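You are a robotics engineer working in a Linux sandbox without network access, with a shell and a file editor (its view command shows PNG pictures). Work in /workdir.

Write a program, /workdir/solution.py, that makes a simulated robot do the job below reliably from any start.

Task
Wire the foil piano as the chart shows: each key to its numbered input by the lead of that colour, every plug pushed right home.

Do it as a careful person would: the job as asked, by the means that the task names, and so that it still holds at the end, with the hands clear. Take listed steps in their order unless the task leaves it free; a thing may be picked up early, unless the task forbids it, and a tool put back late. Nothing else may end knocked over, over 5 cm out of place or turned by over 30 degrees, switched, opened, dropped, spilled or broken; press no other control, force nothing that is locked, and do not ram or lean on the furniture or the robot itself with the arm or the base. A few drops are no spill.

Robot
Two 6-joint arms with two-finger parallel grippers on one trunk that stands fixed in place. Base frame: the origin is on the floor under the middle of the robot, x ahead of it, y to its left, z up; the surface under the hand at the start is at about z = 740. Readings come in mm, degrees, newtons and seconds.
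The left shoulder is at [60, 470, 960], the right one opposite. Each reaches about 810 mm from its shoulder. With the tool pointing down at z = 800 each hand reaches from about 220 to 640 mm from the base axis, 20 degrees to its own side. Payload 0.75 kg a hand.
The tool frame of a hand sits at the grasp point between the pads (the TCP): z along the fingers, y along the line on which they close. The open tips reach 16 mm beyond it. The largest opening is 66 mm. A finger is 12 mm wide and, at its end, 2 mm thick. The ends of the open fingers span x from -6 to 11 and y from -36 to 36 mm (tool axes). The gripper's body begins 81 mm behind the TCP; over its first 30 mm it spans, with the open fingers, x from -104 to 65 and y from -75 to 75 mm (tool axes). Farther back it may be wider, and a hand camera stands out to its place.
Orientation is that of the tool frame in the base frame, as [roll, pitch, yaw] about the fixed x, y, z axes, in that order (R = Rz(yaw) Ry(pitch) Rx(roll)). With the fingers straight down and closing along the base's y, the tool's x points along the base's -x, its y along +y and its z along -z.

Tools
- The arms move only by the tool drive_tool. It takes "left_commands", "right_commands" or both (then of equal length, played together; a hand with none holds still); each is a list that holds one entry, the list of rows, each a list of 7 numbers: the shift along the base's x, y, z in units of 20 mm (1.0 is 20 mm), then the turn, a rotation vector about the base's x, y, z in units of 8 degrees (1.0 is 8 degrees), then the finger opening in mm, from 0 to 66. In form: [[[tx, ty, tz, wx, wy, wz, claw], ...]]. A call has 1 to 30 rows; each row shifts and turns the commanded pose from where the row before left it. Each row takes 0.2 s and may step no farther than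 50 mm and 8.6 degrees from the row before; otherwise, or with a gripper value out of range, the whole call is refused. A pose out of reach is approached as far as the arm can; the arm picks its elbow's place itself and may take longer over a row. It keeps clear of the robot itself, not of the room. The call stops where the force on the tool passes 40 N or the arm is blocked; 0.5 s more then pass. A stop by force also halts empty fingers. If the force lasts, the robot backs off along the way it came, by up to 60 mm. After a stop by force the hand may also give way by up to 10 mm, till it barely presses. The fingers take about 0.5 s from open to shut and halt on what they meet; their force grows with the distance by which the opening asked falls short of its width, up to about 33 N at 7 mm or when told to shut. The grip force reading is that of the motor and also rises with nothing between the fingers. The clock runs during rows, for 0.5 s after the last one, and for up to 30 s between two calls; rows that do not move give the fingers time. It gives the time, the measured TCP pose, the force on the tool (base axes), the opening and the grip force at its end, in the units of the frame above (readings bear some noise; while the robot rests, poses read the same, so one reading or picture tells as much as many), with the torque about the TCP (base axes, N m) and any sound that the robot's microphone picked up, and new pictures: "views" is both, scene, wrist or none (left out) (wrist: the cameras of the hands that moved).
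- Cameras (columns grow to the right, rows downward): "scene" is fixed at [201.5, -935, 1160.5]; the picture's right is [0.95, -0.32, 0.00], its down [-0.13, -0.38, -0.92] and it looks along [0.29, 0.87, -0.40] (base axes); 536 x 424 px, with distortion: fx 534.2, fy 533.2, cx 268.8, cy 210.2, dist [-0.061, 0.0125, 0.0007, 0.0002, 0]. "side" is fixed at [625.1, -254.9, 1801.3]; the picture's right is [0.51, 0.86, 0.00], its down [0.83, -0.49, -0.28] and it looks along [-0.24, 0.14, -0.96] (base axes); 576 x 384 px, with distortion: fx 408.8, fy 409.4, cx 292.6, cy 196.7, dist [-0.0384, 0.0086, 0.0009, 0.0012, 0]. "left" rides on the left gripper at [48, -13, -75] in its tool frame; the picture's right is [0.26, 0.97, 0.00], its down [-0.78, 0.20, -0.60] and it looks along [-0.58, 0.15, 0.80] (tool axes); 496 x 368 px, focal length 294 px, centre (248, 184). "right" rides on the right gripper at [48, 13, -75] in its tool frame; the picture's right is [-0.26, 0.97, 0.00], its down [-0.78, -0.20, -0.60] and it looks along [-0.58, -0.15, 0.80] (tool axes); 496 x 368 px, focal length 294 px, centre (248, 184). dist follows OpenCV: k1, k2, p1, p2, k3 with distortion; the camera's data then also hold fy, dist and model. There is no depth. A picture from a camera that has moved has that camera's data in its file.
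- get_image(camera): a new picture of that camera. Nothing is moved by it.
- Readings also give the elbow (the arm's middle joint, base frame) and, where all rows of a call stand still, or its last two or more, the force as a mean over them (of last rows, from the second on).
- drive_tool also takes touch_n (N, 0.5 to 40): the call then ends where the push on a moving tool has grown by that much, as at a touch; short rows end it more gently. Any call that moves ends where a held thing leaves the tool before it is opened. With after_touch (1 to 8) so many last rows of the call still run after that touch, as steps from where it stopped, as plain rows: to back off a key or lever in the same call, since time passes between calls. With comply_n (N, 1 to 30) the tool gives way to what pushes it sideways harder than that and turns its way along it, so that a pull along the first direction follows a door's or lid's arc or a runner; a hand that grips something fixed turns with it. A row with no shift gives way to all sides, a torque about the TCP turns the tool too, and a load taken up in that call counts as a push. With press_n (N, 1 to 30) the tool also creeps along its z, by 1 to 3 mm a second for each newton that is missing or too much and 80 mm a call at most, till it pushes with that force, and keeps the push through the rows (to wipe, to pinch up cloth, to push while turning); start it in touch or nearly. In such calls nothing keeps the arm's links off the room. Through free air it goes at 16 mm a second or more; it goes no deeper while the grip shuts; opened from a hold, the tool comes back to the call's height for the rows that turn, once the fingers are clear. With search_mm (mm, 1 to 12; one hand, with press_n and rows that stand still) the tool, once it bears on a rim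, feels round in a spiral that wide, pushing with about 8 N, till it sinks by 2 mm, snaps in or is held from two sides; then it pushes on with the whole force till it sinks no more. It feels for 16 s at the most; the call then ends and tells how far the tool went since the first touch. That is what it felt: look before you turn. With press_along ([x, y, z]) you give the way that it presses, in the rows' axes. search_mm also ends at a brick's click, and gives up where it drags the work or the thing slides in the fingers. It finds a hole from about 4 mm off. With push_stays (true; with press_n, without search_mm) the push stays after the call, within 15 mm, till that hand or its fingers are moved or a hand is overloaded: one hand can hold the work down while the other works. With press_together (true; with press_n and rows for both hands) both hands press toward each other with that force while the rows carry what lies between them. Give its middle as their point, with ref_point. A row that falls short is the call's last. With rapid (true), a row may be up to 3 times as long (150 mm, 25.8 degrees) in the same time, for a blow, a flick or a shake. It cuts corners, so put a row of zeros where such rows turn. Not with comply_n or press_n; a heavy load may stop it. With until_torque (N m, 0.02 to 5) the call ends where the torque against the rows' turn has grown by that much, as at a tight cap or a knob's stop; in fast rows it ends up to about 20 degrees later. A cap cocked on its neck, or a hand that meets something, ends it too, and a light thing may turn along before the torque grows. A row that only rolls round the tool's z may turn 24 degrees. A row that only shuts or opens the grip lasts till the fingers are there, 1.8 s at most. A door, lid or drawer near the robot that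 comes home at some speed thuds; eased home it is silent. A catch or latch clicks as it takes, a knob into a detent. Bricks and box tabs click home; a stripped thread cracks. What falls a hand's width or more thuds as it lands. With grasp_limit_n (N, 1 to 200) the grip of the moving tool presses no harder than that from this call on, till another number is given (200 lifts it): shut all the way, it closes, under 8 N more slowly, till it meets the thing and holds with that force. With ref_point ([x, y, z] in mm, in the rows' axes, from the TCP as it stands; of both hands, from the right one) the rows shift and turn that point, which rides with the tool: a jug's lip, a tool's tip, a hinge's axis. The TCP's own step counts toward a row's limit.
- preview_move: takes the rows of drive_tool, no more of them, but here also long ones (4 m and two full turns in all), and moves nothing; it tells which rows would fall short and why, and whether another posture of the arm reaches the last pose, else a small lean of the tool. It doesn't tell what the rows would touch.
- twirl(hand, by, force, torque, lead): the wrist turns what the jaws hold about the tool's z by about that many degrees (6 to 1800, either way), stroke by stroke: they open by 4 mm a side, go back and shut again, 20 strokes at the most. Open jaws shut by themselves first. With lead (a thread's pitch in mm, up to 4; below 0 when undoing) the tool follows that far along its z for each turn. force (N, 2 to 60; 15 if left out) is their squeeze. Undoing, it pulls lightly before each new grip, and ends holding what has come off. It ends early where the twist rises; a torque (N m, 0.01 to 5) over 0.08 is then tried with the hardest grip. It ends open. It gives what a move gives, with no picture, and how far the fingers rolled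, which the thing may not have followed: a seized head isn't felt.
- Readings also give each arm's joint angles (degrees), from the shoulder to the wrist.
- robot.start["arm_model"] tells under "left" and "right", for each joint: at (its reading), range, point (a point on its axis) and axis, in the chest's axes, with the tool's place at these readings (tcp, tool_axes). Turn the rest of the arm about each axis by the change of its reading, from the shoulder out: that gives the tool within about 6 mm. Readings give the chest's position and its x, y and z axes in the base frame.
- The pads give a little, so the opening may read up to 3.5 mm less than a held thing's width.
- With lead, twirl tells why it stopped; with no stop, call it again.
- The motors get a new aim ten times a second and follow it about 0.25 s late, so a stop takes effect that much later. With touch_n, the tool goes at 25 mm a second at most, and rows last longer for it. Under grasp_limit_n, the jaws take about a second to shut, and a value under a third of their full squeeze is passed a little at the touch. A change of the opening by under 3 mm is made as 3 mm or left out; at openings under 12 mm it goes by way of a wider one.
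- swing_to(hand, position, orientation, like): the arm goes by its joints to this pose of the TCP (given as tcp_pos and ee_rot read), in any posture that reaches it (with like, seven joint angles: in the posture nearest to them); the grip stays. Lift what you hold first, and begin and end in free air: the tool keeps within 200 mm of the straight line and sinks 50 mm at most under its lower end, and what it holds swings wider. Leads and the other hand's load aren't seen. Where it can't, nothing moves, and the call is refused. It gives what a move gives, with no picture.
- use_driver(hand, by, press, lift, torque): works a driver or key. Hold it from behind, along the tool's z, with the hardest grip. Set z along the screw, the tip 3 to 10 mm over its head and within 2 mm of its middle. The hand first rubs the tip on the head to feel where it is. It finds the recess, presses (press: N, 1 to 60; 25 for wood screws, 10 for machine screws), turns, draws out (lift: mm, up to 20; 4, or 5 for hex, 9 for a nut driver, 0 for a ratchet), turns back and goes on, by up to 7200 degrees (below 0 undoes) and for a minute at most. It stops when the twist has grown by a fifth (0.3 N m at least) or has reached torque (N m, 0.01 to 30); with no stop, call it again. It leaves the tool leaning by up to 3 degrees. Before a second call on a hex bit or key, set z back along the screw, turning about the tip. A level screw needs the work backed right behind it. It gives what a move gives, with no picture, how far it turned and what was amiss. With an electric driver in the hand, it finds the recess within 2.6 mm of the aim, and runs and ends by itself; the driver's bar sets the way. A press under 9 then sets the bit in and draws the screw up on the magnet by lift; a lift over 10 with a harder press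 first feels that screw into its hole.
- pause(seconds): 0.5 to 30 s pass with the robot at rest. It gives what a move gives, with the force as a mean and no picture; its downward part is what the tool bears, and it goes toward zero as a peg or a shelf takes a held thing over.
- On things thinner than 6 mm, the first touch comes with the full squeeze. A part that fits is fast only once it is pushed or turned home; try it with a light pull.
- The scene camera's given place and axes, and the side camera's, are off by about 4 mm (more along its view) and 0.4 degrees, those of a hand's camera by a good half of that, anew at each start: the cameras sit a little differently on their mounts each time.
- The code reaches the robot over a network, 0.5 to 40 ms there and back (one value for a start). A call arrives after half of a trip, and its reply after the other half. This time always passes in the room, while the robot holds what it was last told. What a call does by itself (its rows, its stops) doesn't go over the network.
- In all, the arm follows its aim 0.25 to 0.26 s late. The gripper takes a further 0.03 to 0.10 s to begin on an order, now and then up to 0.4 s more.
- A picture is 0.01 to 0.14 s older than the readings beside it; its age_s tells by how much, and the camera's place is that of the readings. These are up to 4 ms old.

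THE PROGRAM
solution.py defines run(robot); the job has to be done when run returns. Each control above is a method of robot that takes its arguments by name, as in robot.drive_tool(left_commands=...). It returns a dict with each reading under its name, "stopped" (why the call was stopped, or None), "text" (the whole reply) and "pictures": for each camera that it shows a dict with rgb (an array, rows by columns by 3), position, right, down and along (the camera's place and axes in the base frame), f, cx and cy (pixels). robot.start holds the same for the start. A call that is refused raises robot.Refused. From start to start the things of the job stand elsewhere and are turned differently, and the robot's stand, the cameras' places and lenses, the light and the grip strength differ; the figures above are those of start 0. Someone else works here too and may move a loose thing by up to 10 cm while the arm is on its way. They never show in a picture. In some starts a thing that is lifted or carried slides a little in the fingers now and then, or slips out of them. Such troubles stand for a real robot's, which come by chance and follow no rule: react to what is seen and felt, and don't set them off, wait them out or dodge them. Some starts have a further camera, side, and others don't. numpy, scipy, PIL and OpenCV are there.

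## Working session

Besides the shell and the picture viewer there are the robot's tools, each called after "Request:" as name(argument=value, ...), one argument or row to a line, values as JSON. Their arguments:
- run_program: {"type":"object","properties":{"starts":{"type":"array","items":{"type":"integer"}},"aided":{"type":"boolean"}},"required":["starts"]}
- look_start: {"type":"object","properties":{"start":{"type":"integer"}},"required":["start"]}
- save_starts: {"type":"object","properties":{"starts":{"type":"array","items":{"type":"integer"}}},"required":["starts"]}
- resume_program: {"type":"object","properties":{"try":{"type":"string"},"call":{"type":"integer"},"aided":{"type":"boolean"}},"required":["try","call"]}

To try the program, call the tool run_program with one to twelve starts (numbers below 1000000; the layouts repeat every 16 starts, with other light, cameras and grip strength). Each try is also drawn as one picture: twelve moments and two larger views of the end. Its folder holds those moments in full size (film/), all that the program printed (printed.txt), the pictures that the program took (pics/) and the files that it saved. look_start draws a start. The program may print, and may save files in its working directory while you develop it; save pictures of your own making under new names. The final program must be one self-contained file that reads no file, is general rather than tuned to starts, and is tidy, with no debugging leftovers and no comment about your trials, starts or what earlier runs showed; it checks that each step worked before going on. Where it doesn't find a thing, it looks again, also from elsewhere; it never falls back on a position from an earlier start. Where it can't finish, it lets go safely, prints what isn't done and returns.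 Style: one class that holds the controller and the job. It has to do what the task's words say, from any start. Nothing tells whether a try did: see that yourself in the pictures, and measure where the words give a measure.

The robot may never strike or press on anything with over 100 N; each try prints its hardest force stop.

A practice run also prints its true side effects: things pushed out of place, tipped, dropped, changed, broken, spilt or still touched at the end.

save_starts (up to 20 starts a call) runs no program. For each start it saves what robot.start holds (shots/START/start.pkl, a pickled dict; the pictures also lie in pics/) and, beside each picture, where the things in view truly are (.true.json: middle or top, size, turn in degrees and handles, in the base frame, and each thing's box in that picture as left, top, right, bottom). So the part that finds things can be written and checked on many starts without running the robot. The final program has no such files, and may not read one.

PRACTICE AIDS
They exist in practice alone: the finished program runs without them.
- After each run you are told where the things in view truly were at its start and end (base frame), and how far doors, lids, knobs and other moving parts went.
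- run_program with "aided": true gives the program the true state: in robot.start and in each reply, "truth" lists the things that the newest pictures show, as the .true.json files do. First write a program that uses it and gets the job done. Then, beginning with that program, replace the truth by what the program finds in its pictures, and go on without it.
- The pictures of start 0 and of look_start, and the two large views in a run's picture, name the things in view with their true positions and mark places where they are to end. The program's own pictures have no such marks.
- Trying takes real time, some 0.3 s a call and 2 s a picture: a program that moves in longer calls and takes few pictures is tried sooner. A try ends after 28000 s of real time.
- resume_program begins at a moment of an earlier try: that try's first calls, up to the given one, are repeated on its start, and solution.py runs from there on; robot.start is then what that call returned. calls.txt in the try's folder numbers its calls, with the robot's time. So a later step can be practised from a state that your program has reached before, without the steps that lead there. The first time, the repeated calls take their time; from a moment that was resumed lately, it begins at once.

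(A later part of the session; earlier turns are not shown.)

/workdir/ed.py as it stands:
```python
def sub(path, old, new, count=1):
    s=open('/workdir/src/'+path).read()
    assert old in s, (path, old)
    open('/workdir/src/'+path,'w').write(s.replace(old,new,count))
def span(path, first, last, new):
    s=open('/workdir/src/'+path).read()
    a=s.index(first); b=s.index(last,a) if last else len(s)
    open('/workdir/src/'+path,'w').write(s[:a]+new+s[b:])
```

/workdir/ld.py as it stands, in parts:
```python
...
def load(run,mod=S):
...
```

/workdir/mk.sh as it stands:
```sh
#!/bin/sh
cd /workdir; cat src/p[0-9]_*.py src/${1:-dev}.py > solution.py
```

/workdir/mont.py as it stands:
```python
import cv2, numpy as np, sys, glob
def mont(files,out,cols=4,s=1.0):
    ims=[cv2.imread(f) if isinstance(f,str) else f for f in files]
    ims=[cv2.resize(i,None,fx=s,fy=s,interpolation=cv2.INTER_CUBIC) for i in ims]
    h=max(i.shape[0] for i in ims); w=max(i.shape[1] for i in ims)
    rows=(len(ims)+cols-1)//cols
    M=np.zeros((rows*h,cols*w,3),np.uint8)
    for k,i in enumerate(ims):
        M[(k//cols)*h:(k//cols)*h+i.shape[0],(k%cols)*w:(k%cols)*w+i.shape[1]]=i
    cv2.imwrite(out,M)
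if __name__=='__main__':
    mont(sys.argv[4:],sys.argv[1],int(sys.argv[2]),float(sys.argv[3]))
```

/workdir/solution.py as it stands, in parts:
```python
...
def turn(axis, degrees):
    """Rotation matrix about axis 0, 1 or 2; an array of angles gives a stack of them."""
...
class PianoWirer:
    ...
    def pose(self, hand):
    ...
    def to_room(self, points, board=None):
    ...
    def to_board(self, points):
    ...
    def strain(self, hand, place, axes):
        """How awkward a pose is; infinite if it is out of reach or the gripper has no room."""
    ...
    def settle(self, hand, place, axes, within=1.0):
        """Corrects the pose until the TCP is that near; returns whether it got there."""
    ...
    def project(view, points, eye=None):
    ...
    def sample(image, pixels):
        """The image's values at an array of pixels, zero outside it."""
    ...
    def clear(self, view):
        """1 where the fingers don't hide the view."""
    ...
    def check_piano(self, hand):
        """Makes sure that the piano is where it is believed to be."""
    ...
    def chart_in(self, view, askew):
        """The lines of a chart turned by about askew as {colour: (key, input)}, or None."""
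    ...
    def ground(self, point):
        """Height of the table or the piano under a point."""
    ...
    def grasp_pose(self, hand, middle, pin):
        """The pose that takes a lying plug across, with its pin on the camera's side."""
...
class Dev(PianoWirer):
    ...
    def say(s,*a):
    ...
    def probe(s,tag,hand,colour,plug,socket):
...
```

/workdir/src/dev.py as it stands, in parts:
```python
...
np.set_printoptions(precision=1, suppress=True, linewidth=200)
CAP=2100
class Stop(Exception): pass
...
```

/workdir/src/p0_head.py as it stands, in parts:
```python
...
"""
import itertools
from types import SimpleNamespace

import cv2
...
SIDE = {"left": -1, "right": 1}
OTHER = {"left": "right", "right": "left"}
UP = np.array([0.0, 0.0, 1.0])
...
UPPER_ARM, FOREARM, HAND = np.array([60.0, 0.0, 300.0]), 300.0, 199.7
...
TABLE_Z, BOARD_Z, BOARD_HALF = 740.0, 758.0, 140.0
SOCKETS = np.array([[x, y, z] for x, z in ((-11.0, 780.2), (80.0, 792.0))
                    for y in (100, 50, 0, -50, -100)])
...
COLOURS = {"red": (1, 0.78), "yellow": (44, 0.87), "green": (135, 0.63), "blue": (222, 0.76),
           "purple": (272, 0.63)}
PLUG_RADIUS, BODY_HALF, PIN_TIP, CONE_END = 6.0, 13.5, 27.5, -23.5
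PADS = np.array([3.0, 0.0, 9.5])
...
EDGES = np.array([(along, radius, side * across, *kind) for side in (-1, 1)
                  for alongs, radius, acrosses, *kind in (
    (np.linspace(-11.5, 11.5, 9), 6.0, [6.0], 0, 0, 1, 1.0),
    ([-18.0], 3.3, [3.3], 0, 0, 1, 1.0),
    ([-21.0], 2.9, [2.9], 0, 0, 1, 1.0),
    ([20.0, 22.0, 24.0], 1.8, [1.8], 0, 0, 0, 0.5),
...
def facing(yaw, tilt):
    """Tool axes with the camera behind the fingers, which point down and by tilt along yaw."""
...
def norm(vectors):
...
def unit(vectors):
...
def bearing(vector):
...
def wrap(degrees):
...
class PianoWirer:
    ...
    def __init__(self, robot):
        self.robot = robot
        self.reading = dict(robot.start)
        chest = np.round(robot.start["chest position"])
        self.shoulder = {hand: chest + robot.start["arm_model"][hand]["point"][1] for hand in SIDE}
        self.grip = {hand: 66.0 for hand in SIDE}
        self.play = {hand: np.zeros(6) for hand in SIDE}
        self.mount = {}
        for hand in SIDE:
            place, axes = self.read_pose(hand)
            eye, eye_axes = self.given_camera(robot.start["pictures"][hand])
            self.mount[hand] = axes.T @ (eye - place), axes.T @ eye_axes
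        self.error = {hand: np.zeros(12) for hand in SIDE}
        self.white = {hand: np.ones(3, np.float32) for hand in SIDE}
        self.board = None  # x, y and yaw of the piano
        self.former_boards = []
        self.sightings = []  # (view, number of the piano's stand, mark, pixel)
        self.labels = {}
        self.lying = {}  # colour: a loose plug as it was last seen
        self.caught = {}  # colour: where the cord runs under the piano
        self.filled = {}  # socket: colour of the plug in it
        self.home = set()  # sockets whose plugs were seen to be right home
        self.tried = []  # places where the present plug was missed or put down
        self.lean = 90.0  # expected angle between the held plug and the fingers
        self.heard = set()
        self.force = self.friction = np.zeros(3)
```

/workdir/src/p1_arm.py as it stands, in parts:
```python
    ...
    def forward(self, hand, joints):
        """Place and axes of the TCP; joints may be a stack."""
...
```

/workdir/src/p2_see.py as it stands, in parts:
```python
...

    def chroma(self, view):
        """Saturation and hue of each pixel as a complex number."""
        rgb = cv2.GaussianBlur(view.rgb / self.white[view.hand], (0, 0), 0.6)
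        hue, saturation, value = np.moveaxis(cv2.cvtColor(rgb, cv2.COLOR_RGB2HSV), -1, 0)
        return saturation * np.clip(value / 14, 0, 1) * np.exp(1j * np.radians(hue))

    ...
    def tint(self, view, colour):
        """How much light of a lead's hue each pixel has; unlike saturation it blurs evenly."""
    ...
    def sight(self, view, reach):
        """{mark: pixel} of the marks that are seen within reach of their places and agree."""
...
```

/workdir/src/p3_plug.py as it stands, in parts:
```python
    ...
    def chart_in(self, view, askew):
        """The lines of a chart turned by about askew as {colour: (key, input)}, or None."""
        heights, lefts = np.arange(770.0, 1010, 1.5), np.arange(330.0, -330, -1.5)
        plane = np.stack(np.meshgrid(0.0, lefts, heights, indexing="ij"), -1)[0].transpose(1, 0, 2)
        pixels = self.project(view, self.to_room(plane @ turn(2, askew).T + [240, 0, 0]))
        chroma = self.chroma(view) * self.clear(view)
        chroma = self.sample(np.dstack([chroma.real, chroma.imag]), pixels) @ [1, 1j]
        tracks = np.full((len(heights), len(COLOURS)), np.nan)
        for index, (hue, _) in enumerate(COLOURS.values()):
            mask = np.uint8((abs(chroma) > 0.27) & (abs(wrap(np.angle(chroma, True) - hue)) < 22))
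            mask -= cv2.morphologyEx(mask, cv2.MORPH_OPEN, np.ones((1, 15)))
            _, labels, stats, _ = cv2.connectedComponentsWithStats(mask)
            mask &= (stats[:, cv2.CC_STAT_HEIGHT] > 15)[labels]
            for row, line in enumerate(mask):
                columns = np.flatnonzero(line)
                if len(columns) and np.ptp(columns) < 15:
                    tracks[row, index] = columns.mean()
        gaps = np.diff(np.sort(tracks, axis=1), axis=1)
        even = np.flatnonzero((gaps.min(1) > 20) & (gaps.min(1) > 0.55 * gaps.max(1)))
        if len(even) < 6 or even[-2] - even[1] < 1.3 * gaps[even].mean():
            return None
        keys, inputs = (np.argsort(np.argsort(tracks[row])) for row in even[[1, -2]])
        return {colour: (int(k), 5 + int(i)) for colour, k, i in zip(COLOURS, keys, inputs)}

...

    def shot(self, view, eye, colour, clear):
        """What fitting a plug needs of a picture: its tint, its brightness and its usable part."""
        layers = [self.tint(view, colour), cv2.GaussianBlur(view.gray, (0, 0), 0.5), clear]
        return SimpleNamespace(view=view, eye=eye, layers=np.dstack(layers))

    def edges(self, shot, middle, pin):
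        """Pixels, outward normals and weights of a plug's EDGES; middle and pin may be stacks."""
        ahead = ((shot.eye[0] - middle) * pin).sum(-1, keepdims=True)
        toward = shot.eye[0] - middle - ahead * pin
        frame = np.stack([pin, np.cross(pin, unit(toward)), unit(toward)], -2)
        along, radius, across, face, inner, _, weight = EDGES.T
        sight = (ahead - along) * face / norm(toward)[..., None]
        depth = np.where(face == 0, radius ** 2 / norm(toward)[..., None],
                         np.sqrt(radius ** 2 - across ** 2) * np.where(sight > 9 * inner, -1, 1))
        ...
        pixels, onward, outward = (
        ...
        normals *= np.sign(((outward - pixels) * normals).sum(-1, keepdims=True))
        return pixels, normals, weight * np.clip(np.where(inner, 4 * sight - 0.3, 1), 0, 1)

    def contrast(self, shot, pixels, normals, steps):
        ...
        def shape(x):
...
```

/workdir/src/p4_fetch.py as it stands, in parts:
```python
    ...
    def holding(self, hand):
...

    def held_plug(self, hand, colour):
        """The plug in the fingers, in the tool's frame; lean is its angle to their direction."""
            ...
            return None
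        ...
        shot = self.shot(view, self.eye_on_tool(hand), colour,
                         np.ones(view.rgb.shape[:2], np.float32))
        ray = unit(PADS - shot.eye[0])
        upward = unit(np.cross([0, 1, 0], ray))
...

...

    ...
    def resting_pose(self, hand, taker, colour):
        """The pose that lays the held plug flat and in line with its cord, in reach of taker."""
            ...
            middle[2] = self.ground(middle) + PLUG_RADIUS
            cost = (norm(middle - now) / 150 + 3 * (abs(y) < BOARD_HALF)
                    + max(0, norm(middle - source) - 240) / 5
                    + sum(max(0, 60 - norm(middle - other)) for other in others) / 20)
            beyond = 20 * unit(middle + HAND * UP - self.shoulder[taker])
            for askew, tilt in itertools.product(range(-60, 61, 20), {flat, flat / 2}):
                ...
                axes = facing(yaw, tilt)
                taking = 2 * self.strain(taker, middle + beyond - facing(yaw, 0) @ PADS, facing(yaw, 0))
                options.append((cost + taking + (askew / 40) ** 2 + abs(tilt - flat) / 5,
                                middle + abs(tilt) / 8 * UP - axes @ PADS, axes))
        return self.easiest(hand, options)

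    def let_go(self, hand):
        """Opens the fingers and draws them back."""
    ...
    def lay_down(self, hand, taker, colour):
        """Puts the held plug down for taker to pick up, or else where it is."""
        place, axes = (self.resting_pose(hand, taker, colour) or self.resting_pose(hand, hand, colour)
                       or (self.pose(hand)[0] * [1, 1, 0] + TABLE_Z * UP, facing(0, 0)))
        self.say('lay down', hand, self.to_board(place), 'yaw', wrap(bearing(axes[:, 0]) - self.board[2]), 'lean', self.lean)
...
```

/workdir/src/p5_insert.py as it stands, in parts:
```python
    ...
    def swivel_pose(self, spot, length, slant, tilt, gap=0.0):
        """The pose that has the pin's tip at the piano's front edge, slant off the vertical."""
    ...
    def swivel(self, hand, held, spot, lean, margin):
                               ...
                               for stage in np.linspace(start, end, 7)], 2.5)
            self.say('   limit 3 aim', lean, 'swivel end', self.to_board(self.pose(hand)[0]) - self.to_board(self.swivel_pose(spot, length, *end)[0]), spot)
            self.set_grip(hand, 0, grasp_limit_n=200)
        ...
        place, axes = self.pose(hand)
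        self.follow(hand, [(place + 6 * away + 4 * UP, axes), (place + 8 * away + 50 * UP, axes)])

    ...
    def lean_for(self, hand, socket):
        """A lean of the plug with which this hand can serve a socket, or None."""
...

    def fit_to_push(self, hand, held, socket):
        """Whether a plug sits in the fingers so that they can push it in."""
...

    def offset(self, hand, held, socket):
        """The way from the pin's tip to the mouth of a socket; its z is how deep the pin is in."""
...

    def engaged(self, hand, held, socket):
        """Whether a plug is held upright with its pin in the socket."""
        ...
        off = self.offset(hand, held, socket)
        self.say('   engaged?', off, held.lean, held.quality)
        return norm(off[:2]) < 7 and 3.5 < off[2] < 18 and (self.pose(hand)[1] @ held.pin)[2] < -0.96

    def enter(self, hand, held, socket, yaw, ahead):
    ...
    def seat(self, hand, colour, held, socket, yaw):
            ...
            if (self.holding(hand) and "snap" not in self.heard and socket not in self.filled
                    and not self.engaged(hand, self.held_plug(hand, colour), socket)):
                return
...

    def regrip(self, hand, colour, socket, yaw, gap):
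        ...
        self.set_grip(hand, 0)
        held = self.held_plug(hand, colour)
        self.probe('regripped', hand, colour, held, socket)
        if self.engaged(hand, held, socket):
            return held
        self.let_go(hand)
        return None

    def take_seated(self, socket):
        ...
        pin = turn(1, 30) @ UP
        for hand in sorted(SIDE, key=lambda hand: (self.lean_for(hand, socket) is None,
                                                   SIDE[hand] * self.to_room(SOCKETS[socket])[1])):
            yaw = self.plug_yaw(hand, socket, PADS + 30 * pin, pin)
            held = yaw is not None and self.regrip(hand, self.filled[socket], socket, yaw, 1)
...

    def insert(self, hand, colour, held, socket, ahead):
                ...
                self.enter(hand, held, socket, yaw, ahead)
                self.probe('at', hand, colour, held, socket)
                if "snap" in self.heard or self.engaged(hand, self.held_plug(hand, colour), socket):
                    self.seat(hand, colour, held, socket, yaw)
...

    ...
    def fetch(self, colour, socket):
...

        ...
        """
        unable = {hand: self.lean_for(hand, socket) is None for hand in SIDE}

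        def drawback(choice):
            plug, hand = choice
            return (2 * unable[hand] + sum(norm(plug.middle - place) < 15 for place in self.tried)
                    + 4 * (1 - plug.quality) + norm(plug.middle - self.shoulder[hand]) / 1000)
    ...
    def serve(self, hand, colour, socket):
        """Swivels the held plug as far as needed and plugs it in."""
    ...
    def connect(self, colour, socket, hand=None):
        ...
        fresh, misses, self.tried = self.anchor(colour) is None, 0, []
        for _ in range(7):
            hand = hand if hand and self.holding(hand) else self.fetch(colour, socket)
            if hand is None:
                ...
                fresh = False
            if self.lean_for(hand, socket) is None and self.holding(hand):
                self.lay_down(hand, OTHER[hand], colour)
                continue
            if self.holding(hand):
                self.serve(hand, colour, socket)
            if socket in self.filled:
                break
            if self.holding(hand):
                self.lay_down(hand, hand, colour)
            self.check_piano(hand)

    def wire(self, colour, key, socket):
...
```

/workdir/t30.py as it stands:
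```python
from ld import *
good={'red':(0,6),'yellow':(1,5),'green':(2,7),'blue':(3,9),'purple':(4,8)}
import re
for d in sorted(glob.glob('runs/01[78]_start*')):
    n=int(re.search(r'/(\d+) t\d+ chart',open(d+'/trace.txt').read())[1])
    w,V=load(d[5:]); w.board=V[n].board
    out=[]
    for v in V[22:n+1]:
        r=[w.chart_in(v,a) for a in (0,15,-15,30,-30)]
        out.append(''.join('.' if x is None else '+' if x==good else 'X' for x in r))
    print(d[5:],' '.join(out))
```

```bash
cd /workdir && cp -r src /tmp/src_bak4 && cat > e1.py <<'E'
from ed import *
sub('src/p2_see.py','''    def chroma(self, view):
        """Saturation and hue of each pixel as a complex number."""
        rgb = cv2.GaussianBlur(view.rgb / self.white[view.hand], (0, 0), 0.6)
        hue, saturation, value = np.moveaxis(cv2.cvtColor(rgb, cv2.COLOR_RGB2HSV), -1, 0)
''','''    def balanced(self, view):
        """A picture without its colour cast; what was overexposed stays white."""
        white = self.white[view.hand]
        return cv2.GaussianBlur(np.minimum(view.rgb / white, 255 / white.max()), (0, 0), 0.6)

    def chroma(self, view):
        """Saturation and hue of each pixel as a complex number."""
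        hsv = cv2.cvtColor(self.balanced(view), cv2.COLOR_RGB2HSV)
        hue, saturation, value = np.moveaxis(hsv, -1, 0)
''')
sub('src/p2_see.py','''        rgb = cv2.GaussianBlur(view.rgb / self.white[view.hand], (0, 0), 0.6)
        light = rgb @ np.exp(1j * np.radians(np.array([0, 120, 240]) - COLOURS[colour][0]))
''','''        channels = np.exp(1j * np.radians(np.array([0, 120, 240]) - COLOURS[colour][0]))
        light = self.balanced(view) @ channels
''')
sub('src/p3_plug.py','''        for index, (hue, _) in enumerate(COLOURS.values()):
            mask = np.uint8((abs(chroma) > 0.27) & (abs(wrap(np.angle(chroma, True) - hue)) < 22))
''','''        misses = abs(wrap([[[hue]] for hue, _ in COLOURS.values()] - np.angle(chroma, True)))
        for index, miss in enumerate(misses):
            mask = np.uint8((abs(chroma) > 0.27) & (miss < 28) & (miss == misses.min(0)))
''')
sub('src/p3_plug.py','''    def shot(self, view, eye, colour, clear):
        """What fitting a plug needs of a picture: its tint, its brightness and its usable part."""
        layers = [self.tint(view, colour), cv2.GaussianBlur(view.gray, (0, 0), 0.5), clear]
        return SimpleNamespace(view=view, eye=eye, layers=np.dstack(layers))
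''','''    def shot(self, view, eye, colour, clear, sunk=False):
        """What fitting a plug needs of a picture; the pin of a sunk plug is out of sight."""
        layers = [self.tint(view, colour), cv2.GaussianBlur(view.gray, (0, 0), 0.5), clear]
        return SimpleNamespace(view=view, eye=eye, layers=np.dstack(layers),
                               counted=EDGES[:, 0] <= (BODY_HALF if sunk else PIN_TIP))
''')
sub('src/p3_plug.py','''        return pixels, normals, weight * np.clip(np.where(inner, 4 * sight - 0.3, 1), 0, 1)
''','''        shown = shot.counted * np.clip(np.where(inner, 4 * sight - 0.3, 1), 0, 1)
        return pixels, normals, weight * shown
''')
sub('src/p4_fetch.py','''    def held_plug(self, hand, colour):''','''    def held_plug(self, hand, colour, sunk=False):''')
sub('src/p4_fetch.py','''np.ones(view.rgb.shape[:2], np.float32))
        ray''','''np.ones(view.rgb.shape[:2], np.float32), sunk)
        ray''')
E
python e1.py && ./mk.sh && sed -i 's/01\[78\]/01[789]/; s/V\[22:n+1\]/V[max(20,n-5):n+1]/' t30.py && python t30.py 2>&1 | cut -c1-70 | paste - - ; cat > t52.py <<'E'
from ld import *
import re
from multiprocessing import Pool
def one(d):
    w,V=load(d[5:]); L=open(d+'/trace.txt').read().split('\n'); out=[]; col=None; hl=None
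    for l in L:
        if ' --- ' in l and 'again' not in l: col=l.split()[3]
        if ' hover ' in l and 'lean' in l: hl=float(re.search(r'lean (\S+)',l)[1])
        if 'regripped' in l: hl=30
        if 'engaged?' in l:
            n=int(l.split()[0].split('/')[1]); v=V[n]; w.snap=lambda h:v; w.holding=lambda h:True; r=[]
            for sunk in (False,True):
                w.lean=hl; p=w.held_plug(v.hand,col,sunk); r.append(np.nan if p is None else p.lean-hl)
            t=[t for t in v.truth if t['name']==col+' plug']; pl=w.forward(v.hand,v.joints+w.error[v.hand][:6])
            t=min(t,key=lambda t:np.linalg.norm(t['centre']-pl[0]))
            out.append((d[14:],n,col,*r,t['tilt']))
    return out
R=sum(Pool(4).map(one,sorted(glob.glob('runs/01[89]_start*'))),[])
A=np.array([r[3:] for r in R],float); ok=A[:,2]<8
print(len(A),ok.sum(),[ (np.nanpercentile(A[ok,k],[2,16,50,84,98]),np.isnan(A[ok,k]).sum()) for k in (0,1)])
for r in R:
    if not (abs(r[3])<9 and abs(r[4])<9 and r[5]<8): print('%s %d %s %.0f %.0f true %.0f'%r,end=' | ')
E
python t52.py
```

```text
Traceback (most recent call last):
  File "/workdir/e1.py", line 2, in <module>
    sub('src/p2_see.py','''    def chroma(self, view):
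    ~~~^^^^^^^^^^^^^^^^^^^^^^^^^^^^^^^^^^^^^^^^^^^^^^^
  File "/workdir/ed.py", line 2, in sub
    s=open('/workdir/src/'+path).read()
      ~~~~^^^^^^^^^^^^^^^^^^^^^^
FileNotFoundError: [Errno 2] No such file or directory: '/workdir/src/src/p2_see.py'
multiprocessing.pool.RemoteTraceback: 
"""
Traceback (most recent call last):
  File "/workdir/t52.py", line 13, in one
    w.lean=hl; p=w.held_plug(v.hand,col,sunk); r.append(np.nan if p is None else p.lean-hl)
                 ~~~~~~~~~~~^^^^^^^^^^^^^^^^^
TypeError: PianoWirer.held_plug() takes 3 positional arguments but 4 were given
"""

The above exception was the direct cause of the following exception:

Traceback (most recent call last):
  File "/workdir/t52.py", line 18, in <module>
    R=sum(Pool(4).map(one,sorted(glob.glob('runs/01[89]_start*'))),[])
          ~~~~~~~~~~~^^^^^^^^^^^^^^^^^^^^^^^^^^^^^^^^^^^^^^^^^^^^^
TypeError: PianoWirer.held_plug() takes 3 positional arguments but 4 were given
```

```bash
cd /workdir && nproc && sed -i "s#'src/#'#" e1.py && python e1.py && ./mk.sh && sed -i 's/01\[78\]/01[789]/; s/V\[22:n+1\]/V[max(20,n-4):n+1]/' t30.py && python t30.py 2>&1 | cut -c1-70 | paste - - ; python t52.py 2>&1 | tail -5
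```

```text
2
017_start0 +.+..	017_start1 ..... ..... +++.. +++..
017_start11 ..... ..... ..... ++... ++...	017_start5 ..... ..... +.+.. +....
018_start160 +.+.. +.+..	018_start161 ..... ..... ..... ++... ++...
018_start162 ..... +.+..	018_start163 ..... ..... +.+.+ ..... +.+.+
018_start164 ..... +.+.. ..... +.+..	018_start166 ..... ..... ..... +++.. +++..
018_start168 +.+.. +.+..	018_start169 +.+.+ ..... ..... ..... +.+.+
018_start170 ..+.+ ..+.+ ..+.+ ..+.+ .....	018_start172 +++.. ..... +.+..
018_start173 +.+.. +....	018_start175 ..... ..... ++... ..... +++..
019_start192 	019_start194 ..... +.+.+ ..... ..... +.+..
019_start196 ..... ..... +.+.. ..... +.+..	019_start200 ..... ..+.. ..... +.+.. .....
019_start202 ..... ..... ..+.+ ..... +.+.+	019_start205 +.... +....
197 188 [(array([-6.5, -0.7,  2.1,  6.4, 18.2]), np.int64(1)), (array([-2.5,  0.6,  2.5,  5.6,  8.7]), np.int64(1))]
160 72 red 11 -3 true 6 | 163 111 green 19 2 true 3 | 164 81 blue 9 9 true 7 | 164 94 blue 11 10 true 7 | 166 116 blue 14 17 true 14 | 166 119 blue 14 2 true 1 | 168 43 purple 3 6 true 12 | 169 57 yellow nan nan true 5 | 169 129 green 15 1 true 2 | 169 149 green 10 6 true 1 | 172 68 yellow -2 -4 true 9 | 172 72 yellow nan nan true 60 | 172 105 blue -3 11 true 10 | 173 91 yellow 19 2 true 1 | 173 94 yellow 16 2 true 2 | 173 97 yellow 18 2 true 1 | 175 71 purple -9 2 true 2 | 192 152 red 5 10 true 6 | 192 171 blue -31 -31 true 35 | 196 40 yellow -10 2 true 2 | 196 92 red 11 1 true 2 | 196 100 red 15 4 true 1 | 202 101 red 2 13 true 17 | 202 112 red 6 62 true 1 | 205 55 yellow 23 4 true 2 | 205 59 yellow 18 3 true 3 | 205 63 yellow 16 3 true 2 | 205 71 yellow 20 8 true 1 | 205 87 yellow 11 7 true 2 | 205 95 red -14 -9 true 19 | 205 96 red 48 nan true 52 | 205 122 red 17 5 true 3 | 205 127 red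 11 4 true 3 | 
```

```bash
cd /workdir && cat > t50.py <<'E'
from ld import *
from solution import *
w,V=load('019_start200'); self=w
print(' '.join(''.join('.' if w.chart_in(v,a) is None else '+' for a in (0,15,-15,30,-30)) for v in V[19:]))
for n in (20,):
    view=V[n]; askew=0
    heights, lefts = np.arange(770.0, 1010, 1.5), np.arange(330.0, -330, -1.5)
    plane = np.stack(np.meshgrid(0.0, lefts, heights, indexing="ij"), -1)[0].transpose(1, 0, 2)
    pixels = self.project(view, self.to_room(plane @ turn(2, askew).T + [240, 0, 0]))
    chroma = self.chroma(view) * self.clear(view)
    chroma = self.sample(np.dstack([chroma.real, chroma.imag]), pixels) @ [1, 1j]
    misses = abs(wrap([[[hue]] for hue, _ in COLOURS.values()] - np.angle(chroma, True))); ims=[]
    for index, miss in enumerate(misses):
        mask = np.uint8((abs(chroma) > 0.27) & (miss < 28) & (miss == misses.min(0))); m0=mask.copy()
        mask -= cv2.morphologyEx(mask, cv2.MORPH_OPEN, np.ones((1, 15)))
        _, labels, stats, _ = cv2.connectedComponentsWithStats(mask)
        mask &= (stats[:, cv2.CC_STAT_HEIGHT] > 15)[labels]
        ims.append(np.ascontiguousarray(np.dstack([m0*120,mask*255,mask*255])[::-1]))
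mont(ims,'/tmp/a.png',3,1)
E
python t50.py
```

```text
..... +.+.. +.+.. +.+.. ..... ..... ..... ..... ..... +.+.. ..... +.+.. +.... ..... ..... ..... ..... ..... ..... +.+.+ ..... +.+.. +.+.. +.+.. ..... ..... ..... ..+.. ..... +.+.. .....
```

View /tmp/a.png

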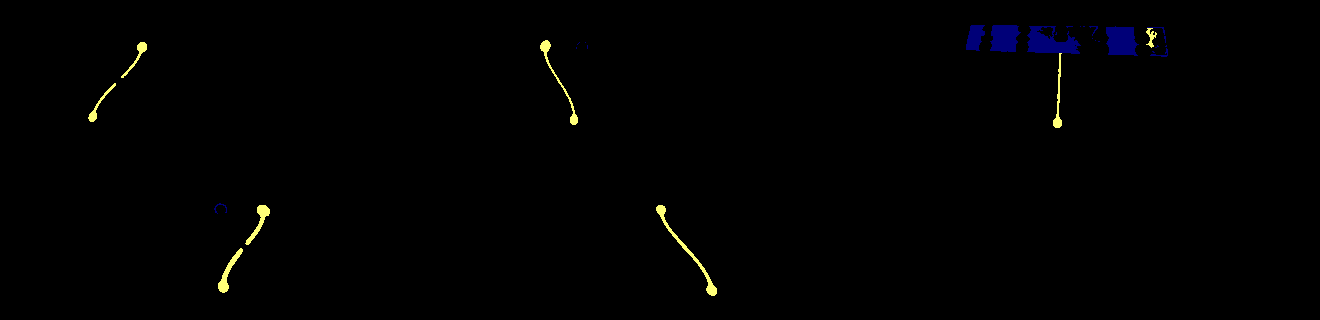

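```bash
cd /workdir && cat > e2.py <<'E'
from ed import *
f='p5_insert.py'
sub(f,'''            self.say('   limit 3 aim', lean,''','''            self.settle(hand, *self.swivel_pose(spot, length, *end), 2.5)
            self.say('   limit 3 aim', lean,''')
sub(f,'''[(place + 6 * away + 4 * UP, axes), (place + 8 * away + 50 * UP, axes)]''','''[(place + 18 * away + 4 * UP, axes), (place + 18 * away + 50 * UP, axes)]''')
span(f,'''    def engaged(self, hand, held, socket):''','''        self.say('   engaged?', off, held.lean, held.quality)
        return norm(off[:2]) < 7 and 3.5 < off[2] < 18 and (self.pose(hand)[1] @ held.pin)[2] < -0.96
''','''    def engaged(self, hand, colour, socket):
        """The held plug if it is seen to be upright with its pin in the socket, else None."""
        held = self.held_plug(hand, colour, sunk=True)
        self.probe('at', hand, colour, held, socket)
        if held is None:
            return None
        off, upright = self.offset(hand, held, socket), (self.pose(hand)[1] @ held.pin)[2] < -0.96
        self.say('   engaged?', off, held.lean, held.quality)
        return held if upright and norm(off[:2]) < 7 and 3.5 < off[2] < 18 else None
''')
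sub(f,'''and not self.engaged(hand, self.held_plug(hand, colour), socket)):''','''and not self.engaged(hand, colour, socket)):''')
sub(f,'''        held = self.held_plug(hand, colour)
        self.probe('regripped', hand, colour, held, socket)
        if self.engaged(hand, held, socket):
            return held
        self.let_go(hand)
        return None
''','''        self.say('regripped')
        held = self.engaged(hand, colour, socket)
        if held is None:
            self.let_go(hand)
        return held
''')
sub(f,'''                self.probe('at', hand, colour, held, socket)
                if "snap" in self.heard or self.engaged(hand, self.held_plug(hand, colour), socket):''','''                if "snap" in self.heard or self.engaged(hand, colour, socket):''')
sub(f,'''        for hand in sorted(SIDE, key=lambda hand: (self.lean_for(hand, socket) is None,
                                                   SIDE[hand] * self.to_room(SOCKETS[socket])[1])):
''','''        for hand in sorted(SIDE, key=lambda hand: self.handicap(hand, socket)):
''')
sub(f,'''    def fit_to_push(self''','''    def handicap(self, hand, socket):
        """How ill a hand is suited to serve a socket; a failure at it counts one."""
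        far = norm(self.to_room(SOCKETS[socket]) - self.shoulder[hand])
        lean = self.lean_for(hand, socket)
        return far / 100 + (100 if lean is None else lean / 8) + self.failures[hand, socket]

    def server(self, holder, socket):
        """The hand that is to serve a socket with a plug that holder has picked up."""
        return min(SIDE, key=lambda hand: self.handicap(hand, socket) + (hand != holder))

    def fit_to_push(self''')
sub(f,'''        unable = {hand: self.lean_for(hand, socket) is None for hand in SIDE}
''','''        hands_on = {hand: self.server(hand, socket) != hand for hand in SIDE}
''')
sub(f,'''2 * unable[hand]''','''2 * hands_on[hand]''')
sub(f,'''        for _ in range(7):
            hand = hand if''','''        for _ in range(9):
            hand = hand if''')
sub(f,'''            if self.lean_for(hand, socket) is None and self.holding(hand):
                self.lay_down(hand, OTHER[hand], colour)
                continue
            if self.holding(hand):
                self.serve(hand, colour, socket)
            if socket in self.filled:
                break
            if self.holding(hand):
                self.lay_down(hand, hand, colour)
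            self.check_piano(hand)
''','''            if self.holding(hand) and self.server(hand, socket) != hand:
                self.lay_down(hand, OTHER[hand], colour)
                self.failures[OTHER[hand], socket] += 0.3
                continue
            if self.holding(hand) and self.lean_for(hand, socket):
                self.serve(hand, colour, socket)
            if socket in self.filled:
                break
            self.failures[hand, socket] += 1
            if self.holding(hand):
                self.lay_down(hand, self.server(hand, socket), colour)
            self.check_piano(hand)
''')
sub('p0_head.py','''        self.lean = 90.0''','''        self.failures = Counter()  # (hand, socket): tries that came to nothing
        self.lean = 90.0''')
sub('p0_head.py','''import itertools
''','''import itertools
from collections import Counter
''')
sub('p4_fetch.py','''                taking = 2 * self.strain(taker, middle + beyond - facing(yaw, 0) @ PADS, facing(yaw, 0))
''','''                straight, *turned = (self.strain(taker, middle + beyond - way @ PADS, way)
                                     for way in facing(yaw + np.array([0, -35, 35]), 0))
                taking = straight + np.minimum(turned, 4).sum()
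''')
sub('p4_fetch.py','''3 * (abs(y) < BOARD_HALF)''','''2 * (abs(y) < BOARD_HALF)''')
sub('p4_fetch.py','''beyond = 20 *''','''beyond = 25 *''')
E
python e2.py && ./mk.sh && cat > t53.py <<'E'
from ld import *
from solution import *
import time
for r in ('019_start192','019_start196','019_start205','019_start202'):
    w,V=load(r); w.board=V[30].board; w.failures=Counter(); w.reading={}; w.tried=[]; w.lean=90
    t=time.time(); print(r,''.join(w.server('left',k)[0] for k in range(10)),''.join(w.server('right',k)[0] for k in range(10)),'%.2f'%((time.time()-t)/20))
    w.filled={1:'yellow'}; w.pose=lambda h:(w.to_room([-50,230,800]),facing(0,0)); t=time.time()
    p=w.resting_pose('left','right','yellow'); print(w.to_board(p[0]),wrap(bearing(p[1][:,0])-w.board[2]),'%.1f'%(time.time()-t))
E
python t53.py
```

```text
019_start192 rrrrrrrrrr rrrrrrrrrr 0.08Traceback (most recent call last):
  File "/workdir/t53.py", line 8, in <module>
    p=w.resting_pose('left','right','yellow'); print(w.to_board(p[0]),wrap(bearing(p[1][:,0])-w.board[2]),'%.1f'%(time.time()-t))
                                                                ~^^^
TypeError: 'NoneType' object is not subscriptable
```

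```bash
cd /workdir && cat > t54.py <<'E'
from ld import *
from solution import *
for r in ('019_start192','019_start194','019_start205'):
    w,V=load(r); w.board=V[30].board; print(r,w.board)
    ys=(260,230,205,180,160,100,50,0)
    print('     ',''.join('%-26d'%y for y in ys[1:7]))
    for x in (-125,-95,-65,-35,-5):
        row=''
        for y in ys[1:7]:
            m=w.to_room([x,y,0]); m[2]=w.ground(m)+6
            for h in ('left','right'):
                s=''
                for yaw in range(-180,180,30):
                    pin=turn(2,yaw+w.board[2])[:,0]; a=facing(bearing(-pin),0)
                    s+='#' if w.strain(h,m-a@PADS,a)<np.inf else '+' if w.grasp_pose(h,m,pin) else '.'
                row+=s+('/' if h=='left' else ' ')
        print('%5d'%x,row)
E
python t54.py
```

```text
019_start192 [ 507.4 -150.2    6. ]
      230                       205                       180                       160                       100                       50                        
 -125 ####+#######/+++++.++++.. ####+#######/++++++++++++ ####+#######/########+### ####+#######/########+### +..+++..++++/############ .........++./############ 
  -95 ####+#######/++++........ ####+#######/+++++.++++.. ####+#######/++++++##+#++ ####+#######/############ +.......++++/############ ............/############ 
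  -65 ####+#######/.+++........ ####+#######/++++........ ####+#######/+++...++.+.. ++++++++++++/+++..+++..++ .........+++/############ ............/############ 
  -35 ####+#######/............ ####+#######/.+.......... ++++++++++++/++.......... +..++++.++++/++.....+.... .........+++/############ ............/#######+#### 
   -5 ############/............ +.+++++.++++/............ +..++++.++++/............ +........+++/+........... ............/++++++++++++ ............/#######+#### 
019_start194 [ 437.9 -180.9    2.3]
      230                       205                       180                       160                       100                       50                        
 -125 ####+#######/########+### ####+#######/########+### ####+#######/########+### ####+#######/########+### +.++++++++++/########+### .........+++/############ 
  -95 ####+#######/########+### ####+#######/########+### ####+#######/########+### ####+#######/########+### +..+++..++++/############ .........++./############ 
  -65 ####+#######/+++++.+++++. ####+#######/########+### ####+#######/########+### ####+#######/########+### +.......++++/############ ............/############ 
  -35 ####+#######/+++++..+++.. ####+#######/++++++++++++ ####+#######/############ +++++++.++++/############ .........+++/############ ............/############ 
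   -5 ############/++++........ ####+#######/+.....+..+.. +.+++++.++++/+....+++++++ +..++++.++++/############ .........+++/############ ............/############ 
019_start205 [485.7 -84.4  -1. ]
      230                       205                       180                       160                       100                       50                        
 -125 ############/............ ############/............ ############/.+++........ ############/+++++....... ####+#######/########+### ####+#######/########+### 
  -95 ############/............ ############/............ ############/.+++........ ############/.+++........ ####+#######/########+### +++++++.++++/########+### 
  -65 ############/............ ############/............ ############/............ ############/.++......... ############/++++..++++++ +..+++...+++/########+### 
  -35 #####+######/............ ############/............ ############/............ ############/............ ++++##++++++/+++++..+++.. +........+++/############ 
   -5 #####+######/............ #####+######/............ ############/............ ############/............ ++.++++.++++/++++........ .........+++/++++++++++++ 
```

```bash
cd /workdir && cat > e3.py <<'E'
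from ed import *
span('p4_fetch.py','''            beyond = 25 *''','''                                middle + abs(tilt) / 8 * UP - axes @ PADS, axes))
''','''            beyond = middle + 25 * unit(middle + HAND * UP - self.shoulder[taker])
            for askew, tilt in itertools.product(range(-60, 61, 20), {flat, flat / 2}):
                yaw = bearing(source - middle) + askew
                axes, plumb = facing(yaw, tilt), facing(yaw, 0)
                place = middle + abs(tilt) / 8 * UP - axes @ PADS
                if self.strain(hand, place, axes) < np.inf:
                    risk = min(3, self.strain(taker, beyond - plumb @ PADS, plumb)) + sum(
                        4 for way in facing(yaw + np.array([0, -35, 35]), 0)
                        if self.grasp_pose(taker, beyond, way[:, 0]) is None)
                    options.append((cost + risk + (askew / 40) ** 2 + abs(tilt - flat) / 5, place, axes))
''')
sub('p4_fetch.py','''        place, axes = (self.resting_pose(hand, taker, colour) or self.resting_pose(hand, hand, colour)
''','''        place, axes = (self.resting_pose(hand, taker, colour)
''')
E
python e3.py && ./mk.sh && python t53.py
```

```text
Traceback (most recent call last):
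  File "/workdir/t53.py", line 1, in <module>
    from ld import *
  File "/workdir/ld.py", line 3, in <module>
    import solution as S
  File "/workdir/solution.py", line 1108
    middle + abs(tilt) / 8 * UP - axes @ PADS, axes))
IndentationError: unexpected indent
```

```bash
cd /workdir && cat ed.py; grep -n "middle + abs(tilt)" src/*.py; grep -n "def resting_pose" -A34 src/p4_fetch.py | tail -22; grep -n "def engaged" -A16 src/p5_insert.py
```

```text
def sub(path, old, new, count=1):
    s=open('/workdir/src/'+path).read()
    assert old in s, (path, old)
    open('/workdir/src/'+path,'w').write(s.replace(old,new,count))
def span(path, first, last, new):
    s=open('/workdir/src/'+path).read()
    a=s.index(first); b=s.index(last,a) if last else len(s)
    open('/workdir/src/'+path,'w').write(s[:a]+new+s[b:])
src/p4_fetch.py:220:                place = middle + abs(tilt) / 8 * UP - axes @ PADS
src/p4_fetch.py:226:                                middle + abs(tilt) / 8 * UP - axes @ PADS, axes))
214-                    + max(0, norm(middle - source) - 240) / 5
215-                    + sum(max(0, 60 - norm(middle - other)) for other in others) / 20)
216-            beyond = middle + 25 * unit(middle + HAND * UP - self.shoulder[taker])
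217-            for askew, tilt in itertools.product(range(-60, 61, 20), {flat, flat / 2}):
218-                yaw = bearing(source - middle) + askew
219-                axes, plumb = facing(yaw, tilt), facing(yaw, 0)
220-                place = middle + abs(tilt) / 8 * UP - axes @ PADS
221-                if self.strain(hand, place, axes) < np.inf:
222-                    risk = min(3, self.strain(taker, beyond - plumb @ PADS, plumb)) + sum(
223-                        4 for way in facing(yaw + np.array([0, -35, 35]), 0)
224-                        if self.grasp_pose(taker, beyond, way[:, 0]) is None)
225-                    options.append((cost + risk + (askew / 40) ** 2 + abs(tilt - flat) / 5, place, axes))
226-                                middle + abs(tilt) / 8 * UP - axes @ PADS, axes))
227-        return self.easiest(hand, options)
228-
229-    def let_go(self, hand):
230-        """Opens the fingers and draws them back."""
231-        self.set_grip(hand, 24, grasp_limit_n=200)
232-        place, axes = self.pose(hand)
233-        self.follow(hand, [(place - 50 * axes[:, 2] + 6 * UP, axes)], 12)
234-
235-    def lay_down(self, hand, taker, colour):
95:    def engaged(self, hand, colour, socket):
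96-        """The held plug if it is seen to be upright with its pin in the socket, else None."""
97-        held = self.held_plug(hand, colour, sunk=True)
98-        self.probe('at', hand, colour, held, socket)
99-        if held is None:
100-            return None
101-        off, upright = self.offset(hand, held, socket), (self.pose(hand)[1] @ held.pin)[2] < -0.96
102-        self.say('   engaged?', off, held.lean, held.quality)
103-        return held if upright and norm(off[:2]) < 7 and 3.5 < off[2] < 18 else None
104-        self.say('   engaged?', off, held.lean, held.quality)
105-        return norm(off[:2]) < 7 and 3.5 < off[2] < 18 and (self.pose(hand)[1] @ held.pin)[2] < -0.96
106-
107-    def enter(self, hand, held, socket, yaw, ahead):
108-        """Lowers the pin into the socket as far as it goes freely, feeling for the hole if need be."""
109-        place, axes = self.plug_pose(socket, held.tip, held.pin, yaw)
110-        aim = ahead * turn(2, yaw)[:, 0]
111-        for _ in range(3):
```

```bash
cd /workdir && sed -i '226d' src/p4_fetch.py && sed -i '104,105d' src/p5_insert.py && ./mk.sh && python t53.py && python -m pyflakes solution.py 2>&1 | head
```

```text
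019_start192 rrrrrrrrrr rrrrrrrrrr 0.09
[-123.9  177.2  755.5] 111.24827092947407 0.4
019_start196 lrrrrrrrrr rrrrrrrrrr 0.09
[-126.   177.2  755.5] 71.24827092947402 0.5
019_start205 llrrrlrrrr rrrrrlrrrr 0.09
[-107.1   74.3  773.5] 165.82766229986805 0.7
019_start202 llrrrlrrrr rrrrrrrrrr 0.08
[-107.3   98.6  773.5] 153.2039187060265 0.6
python3.13: No module named pyflakes
```

```bash
cd /workdir && sed -i 's/^CAP=2100/CAP=2400/' src/dev.py && ./mk.sh && python -c "import solution"
```

```text
(no output)
```

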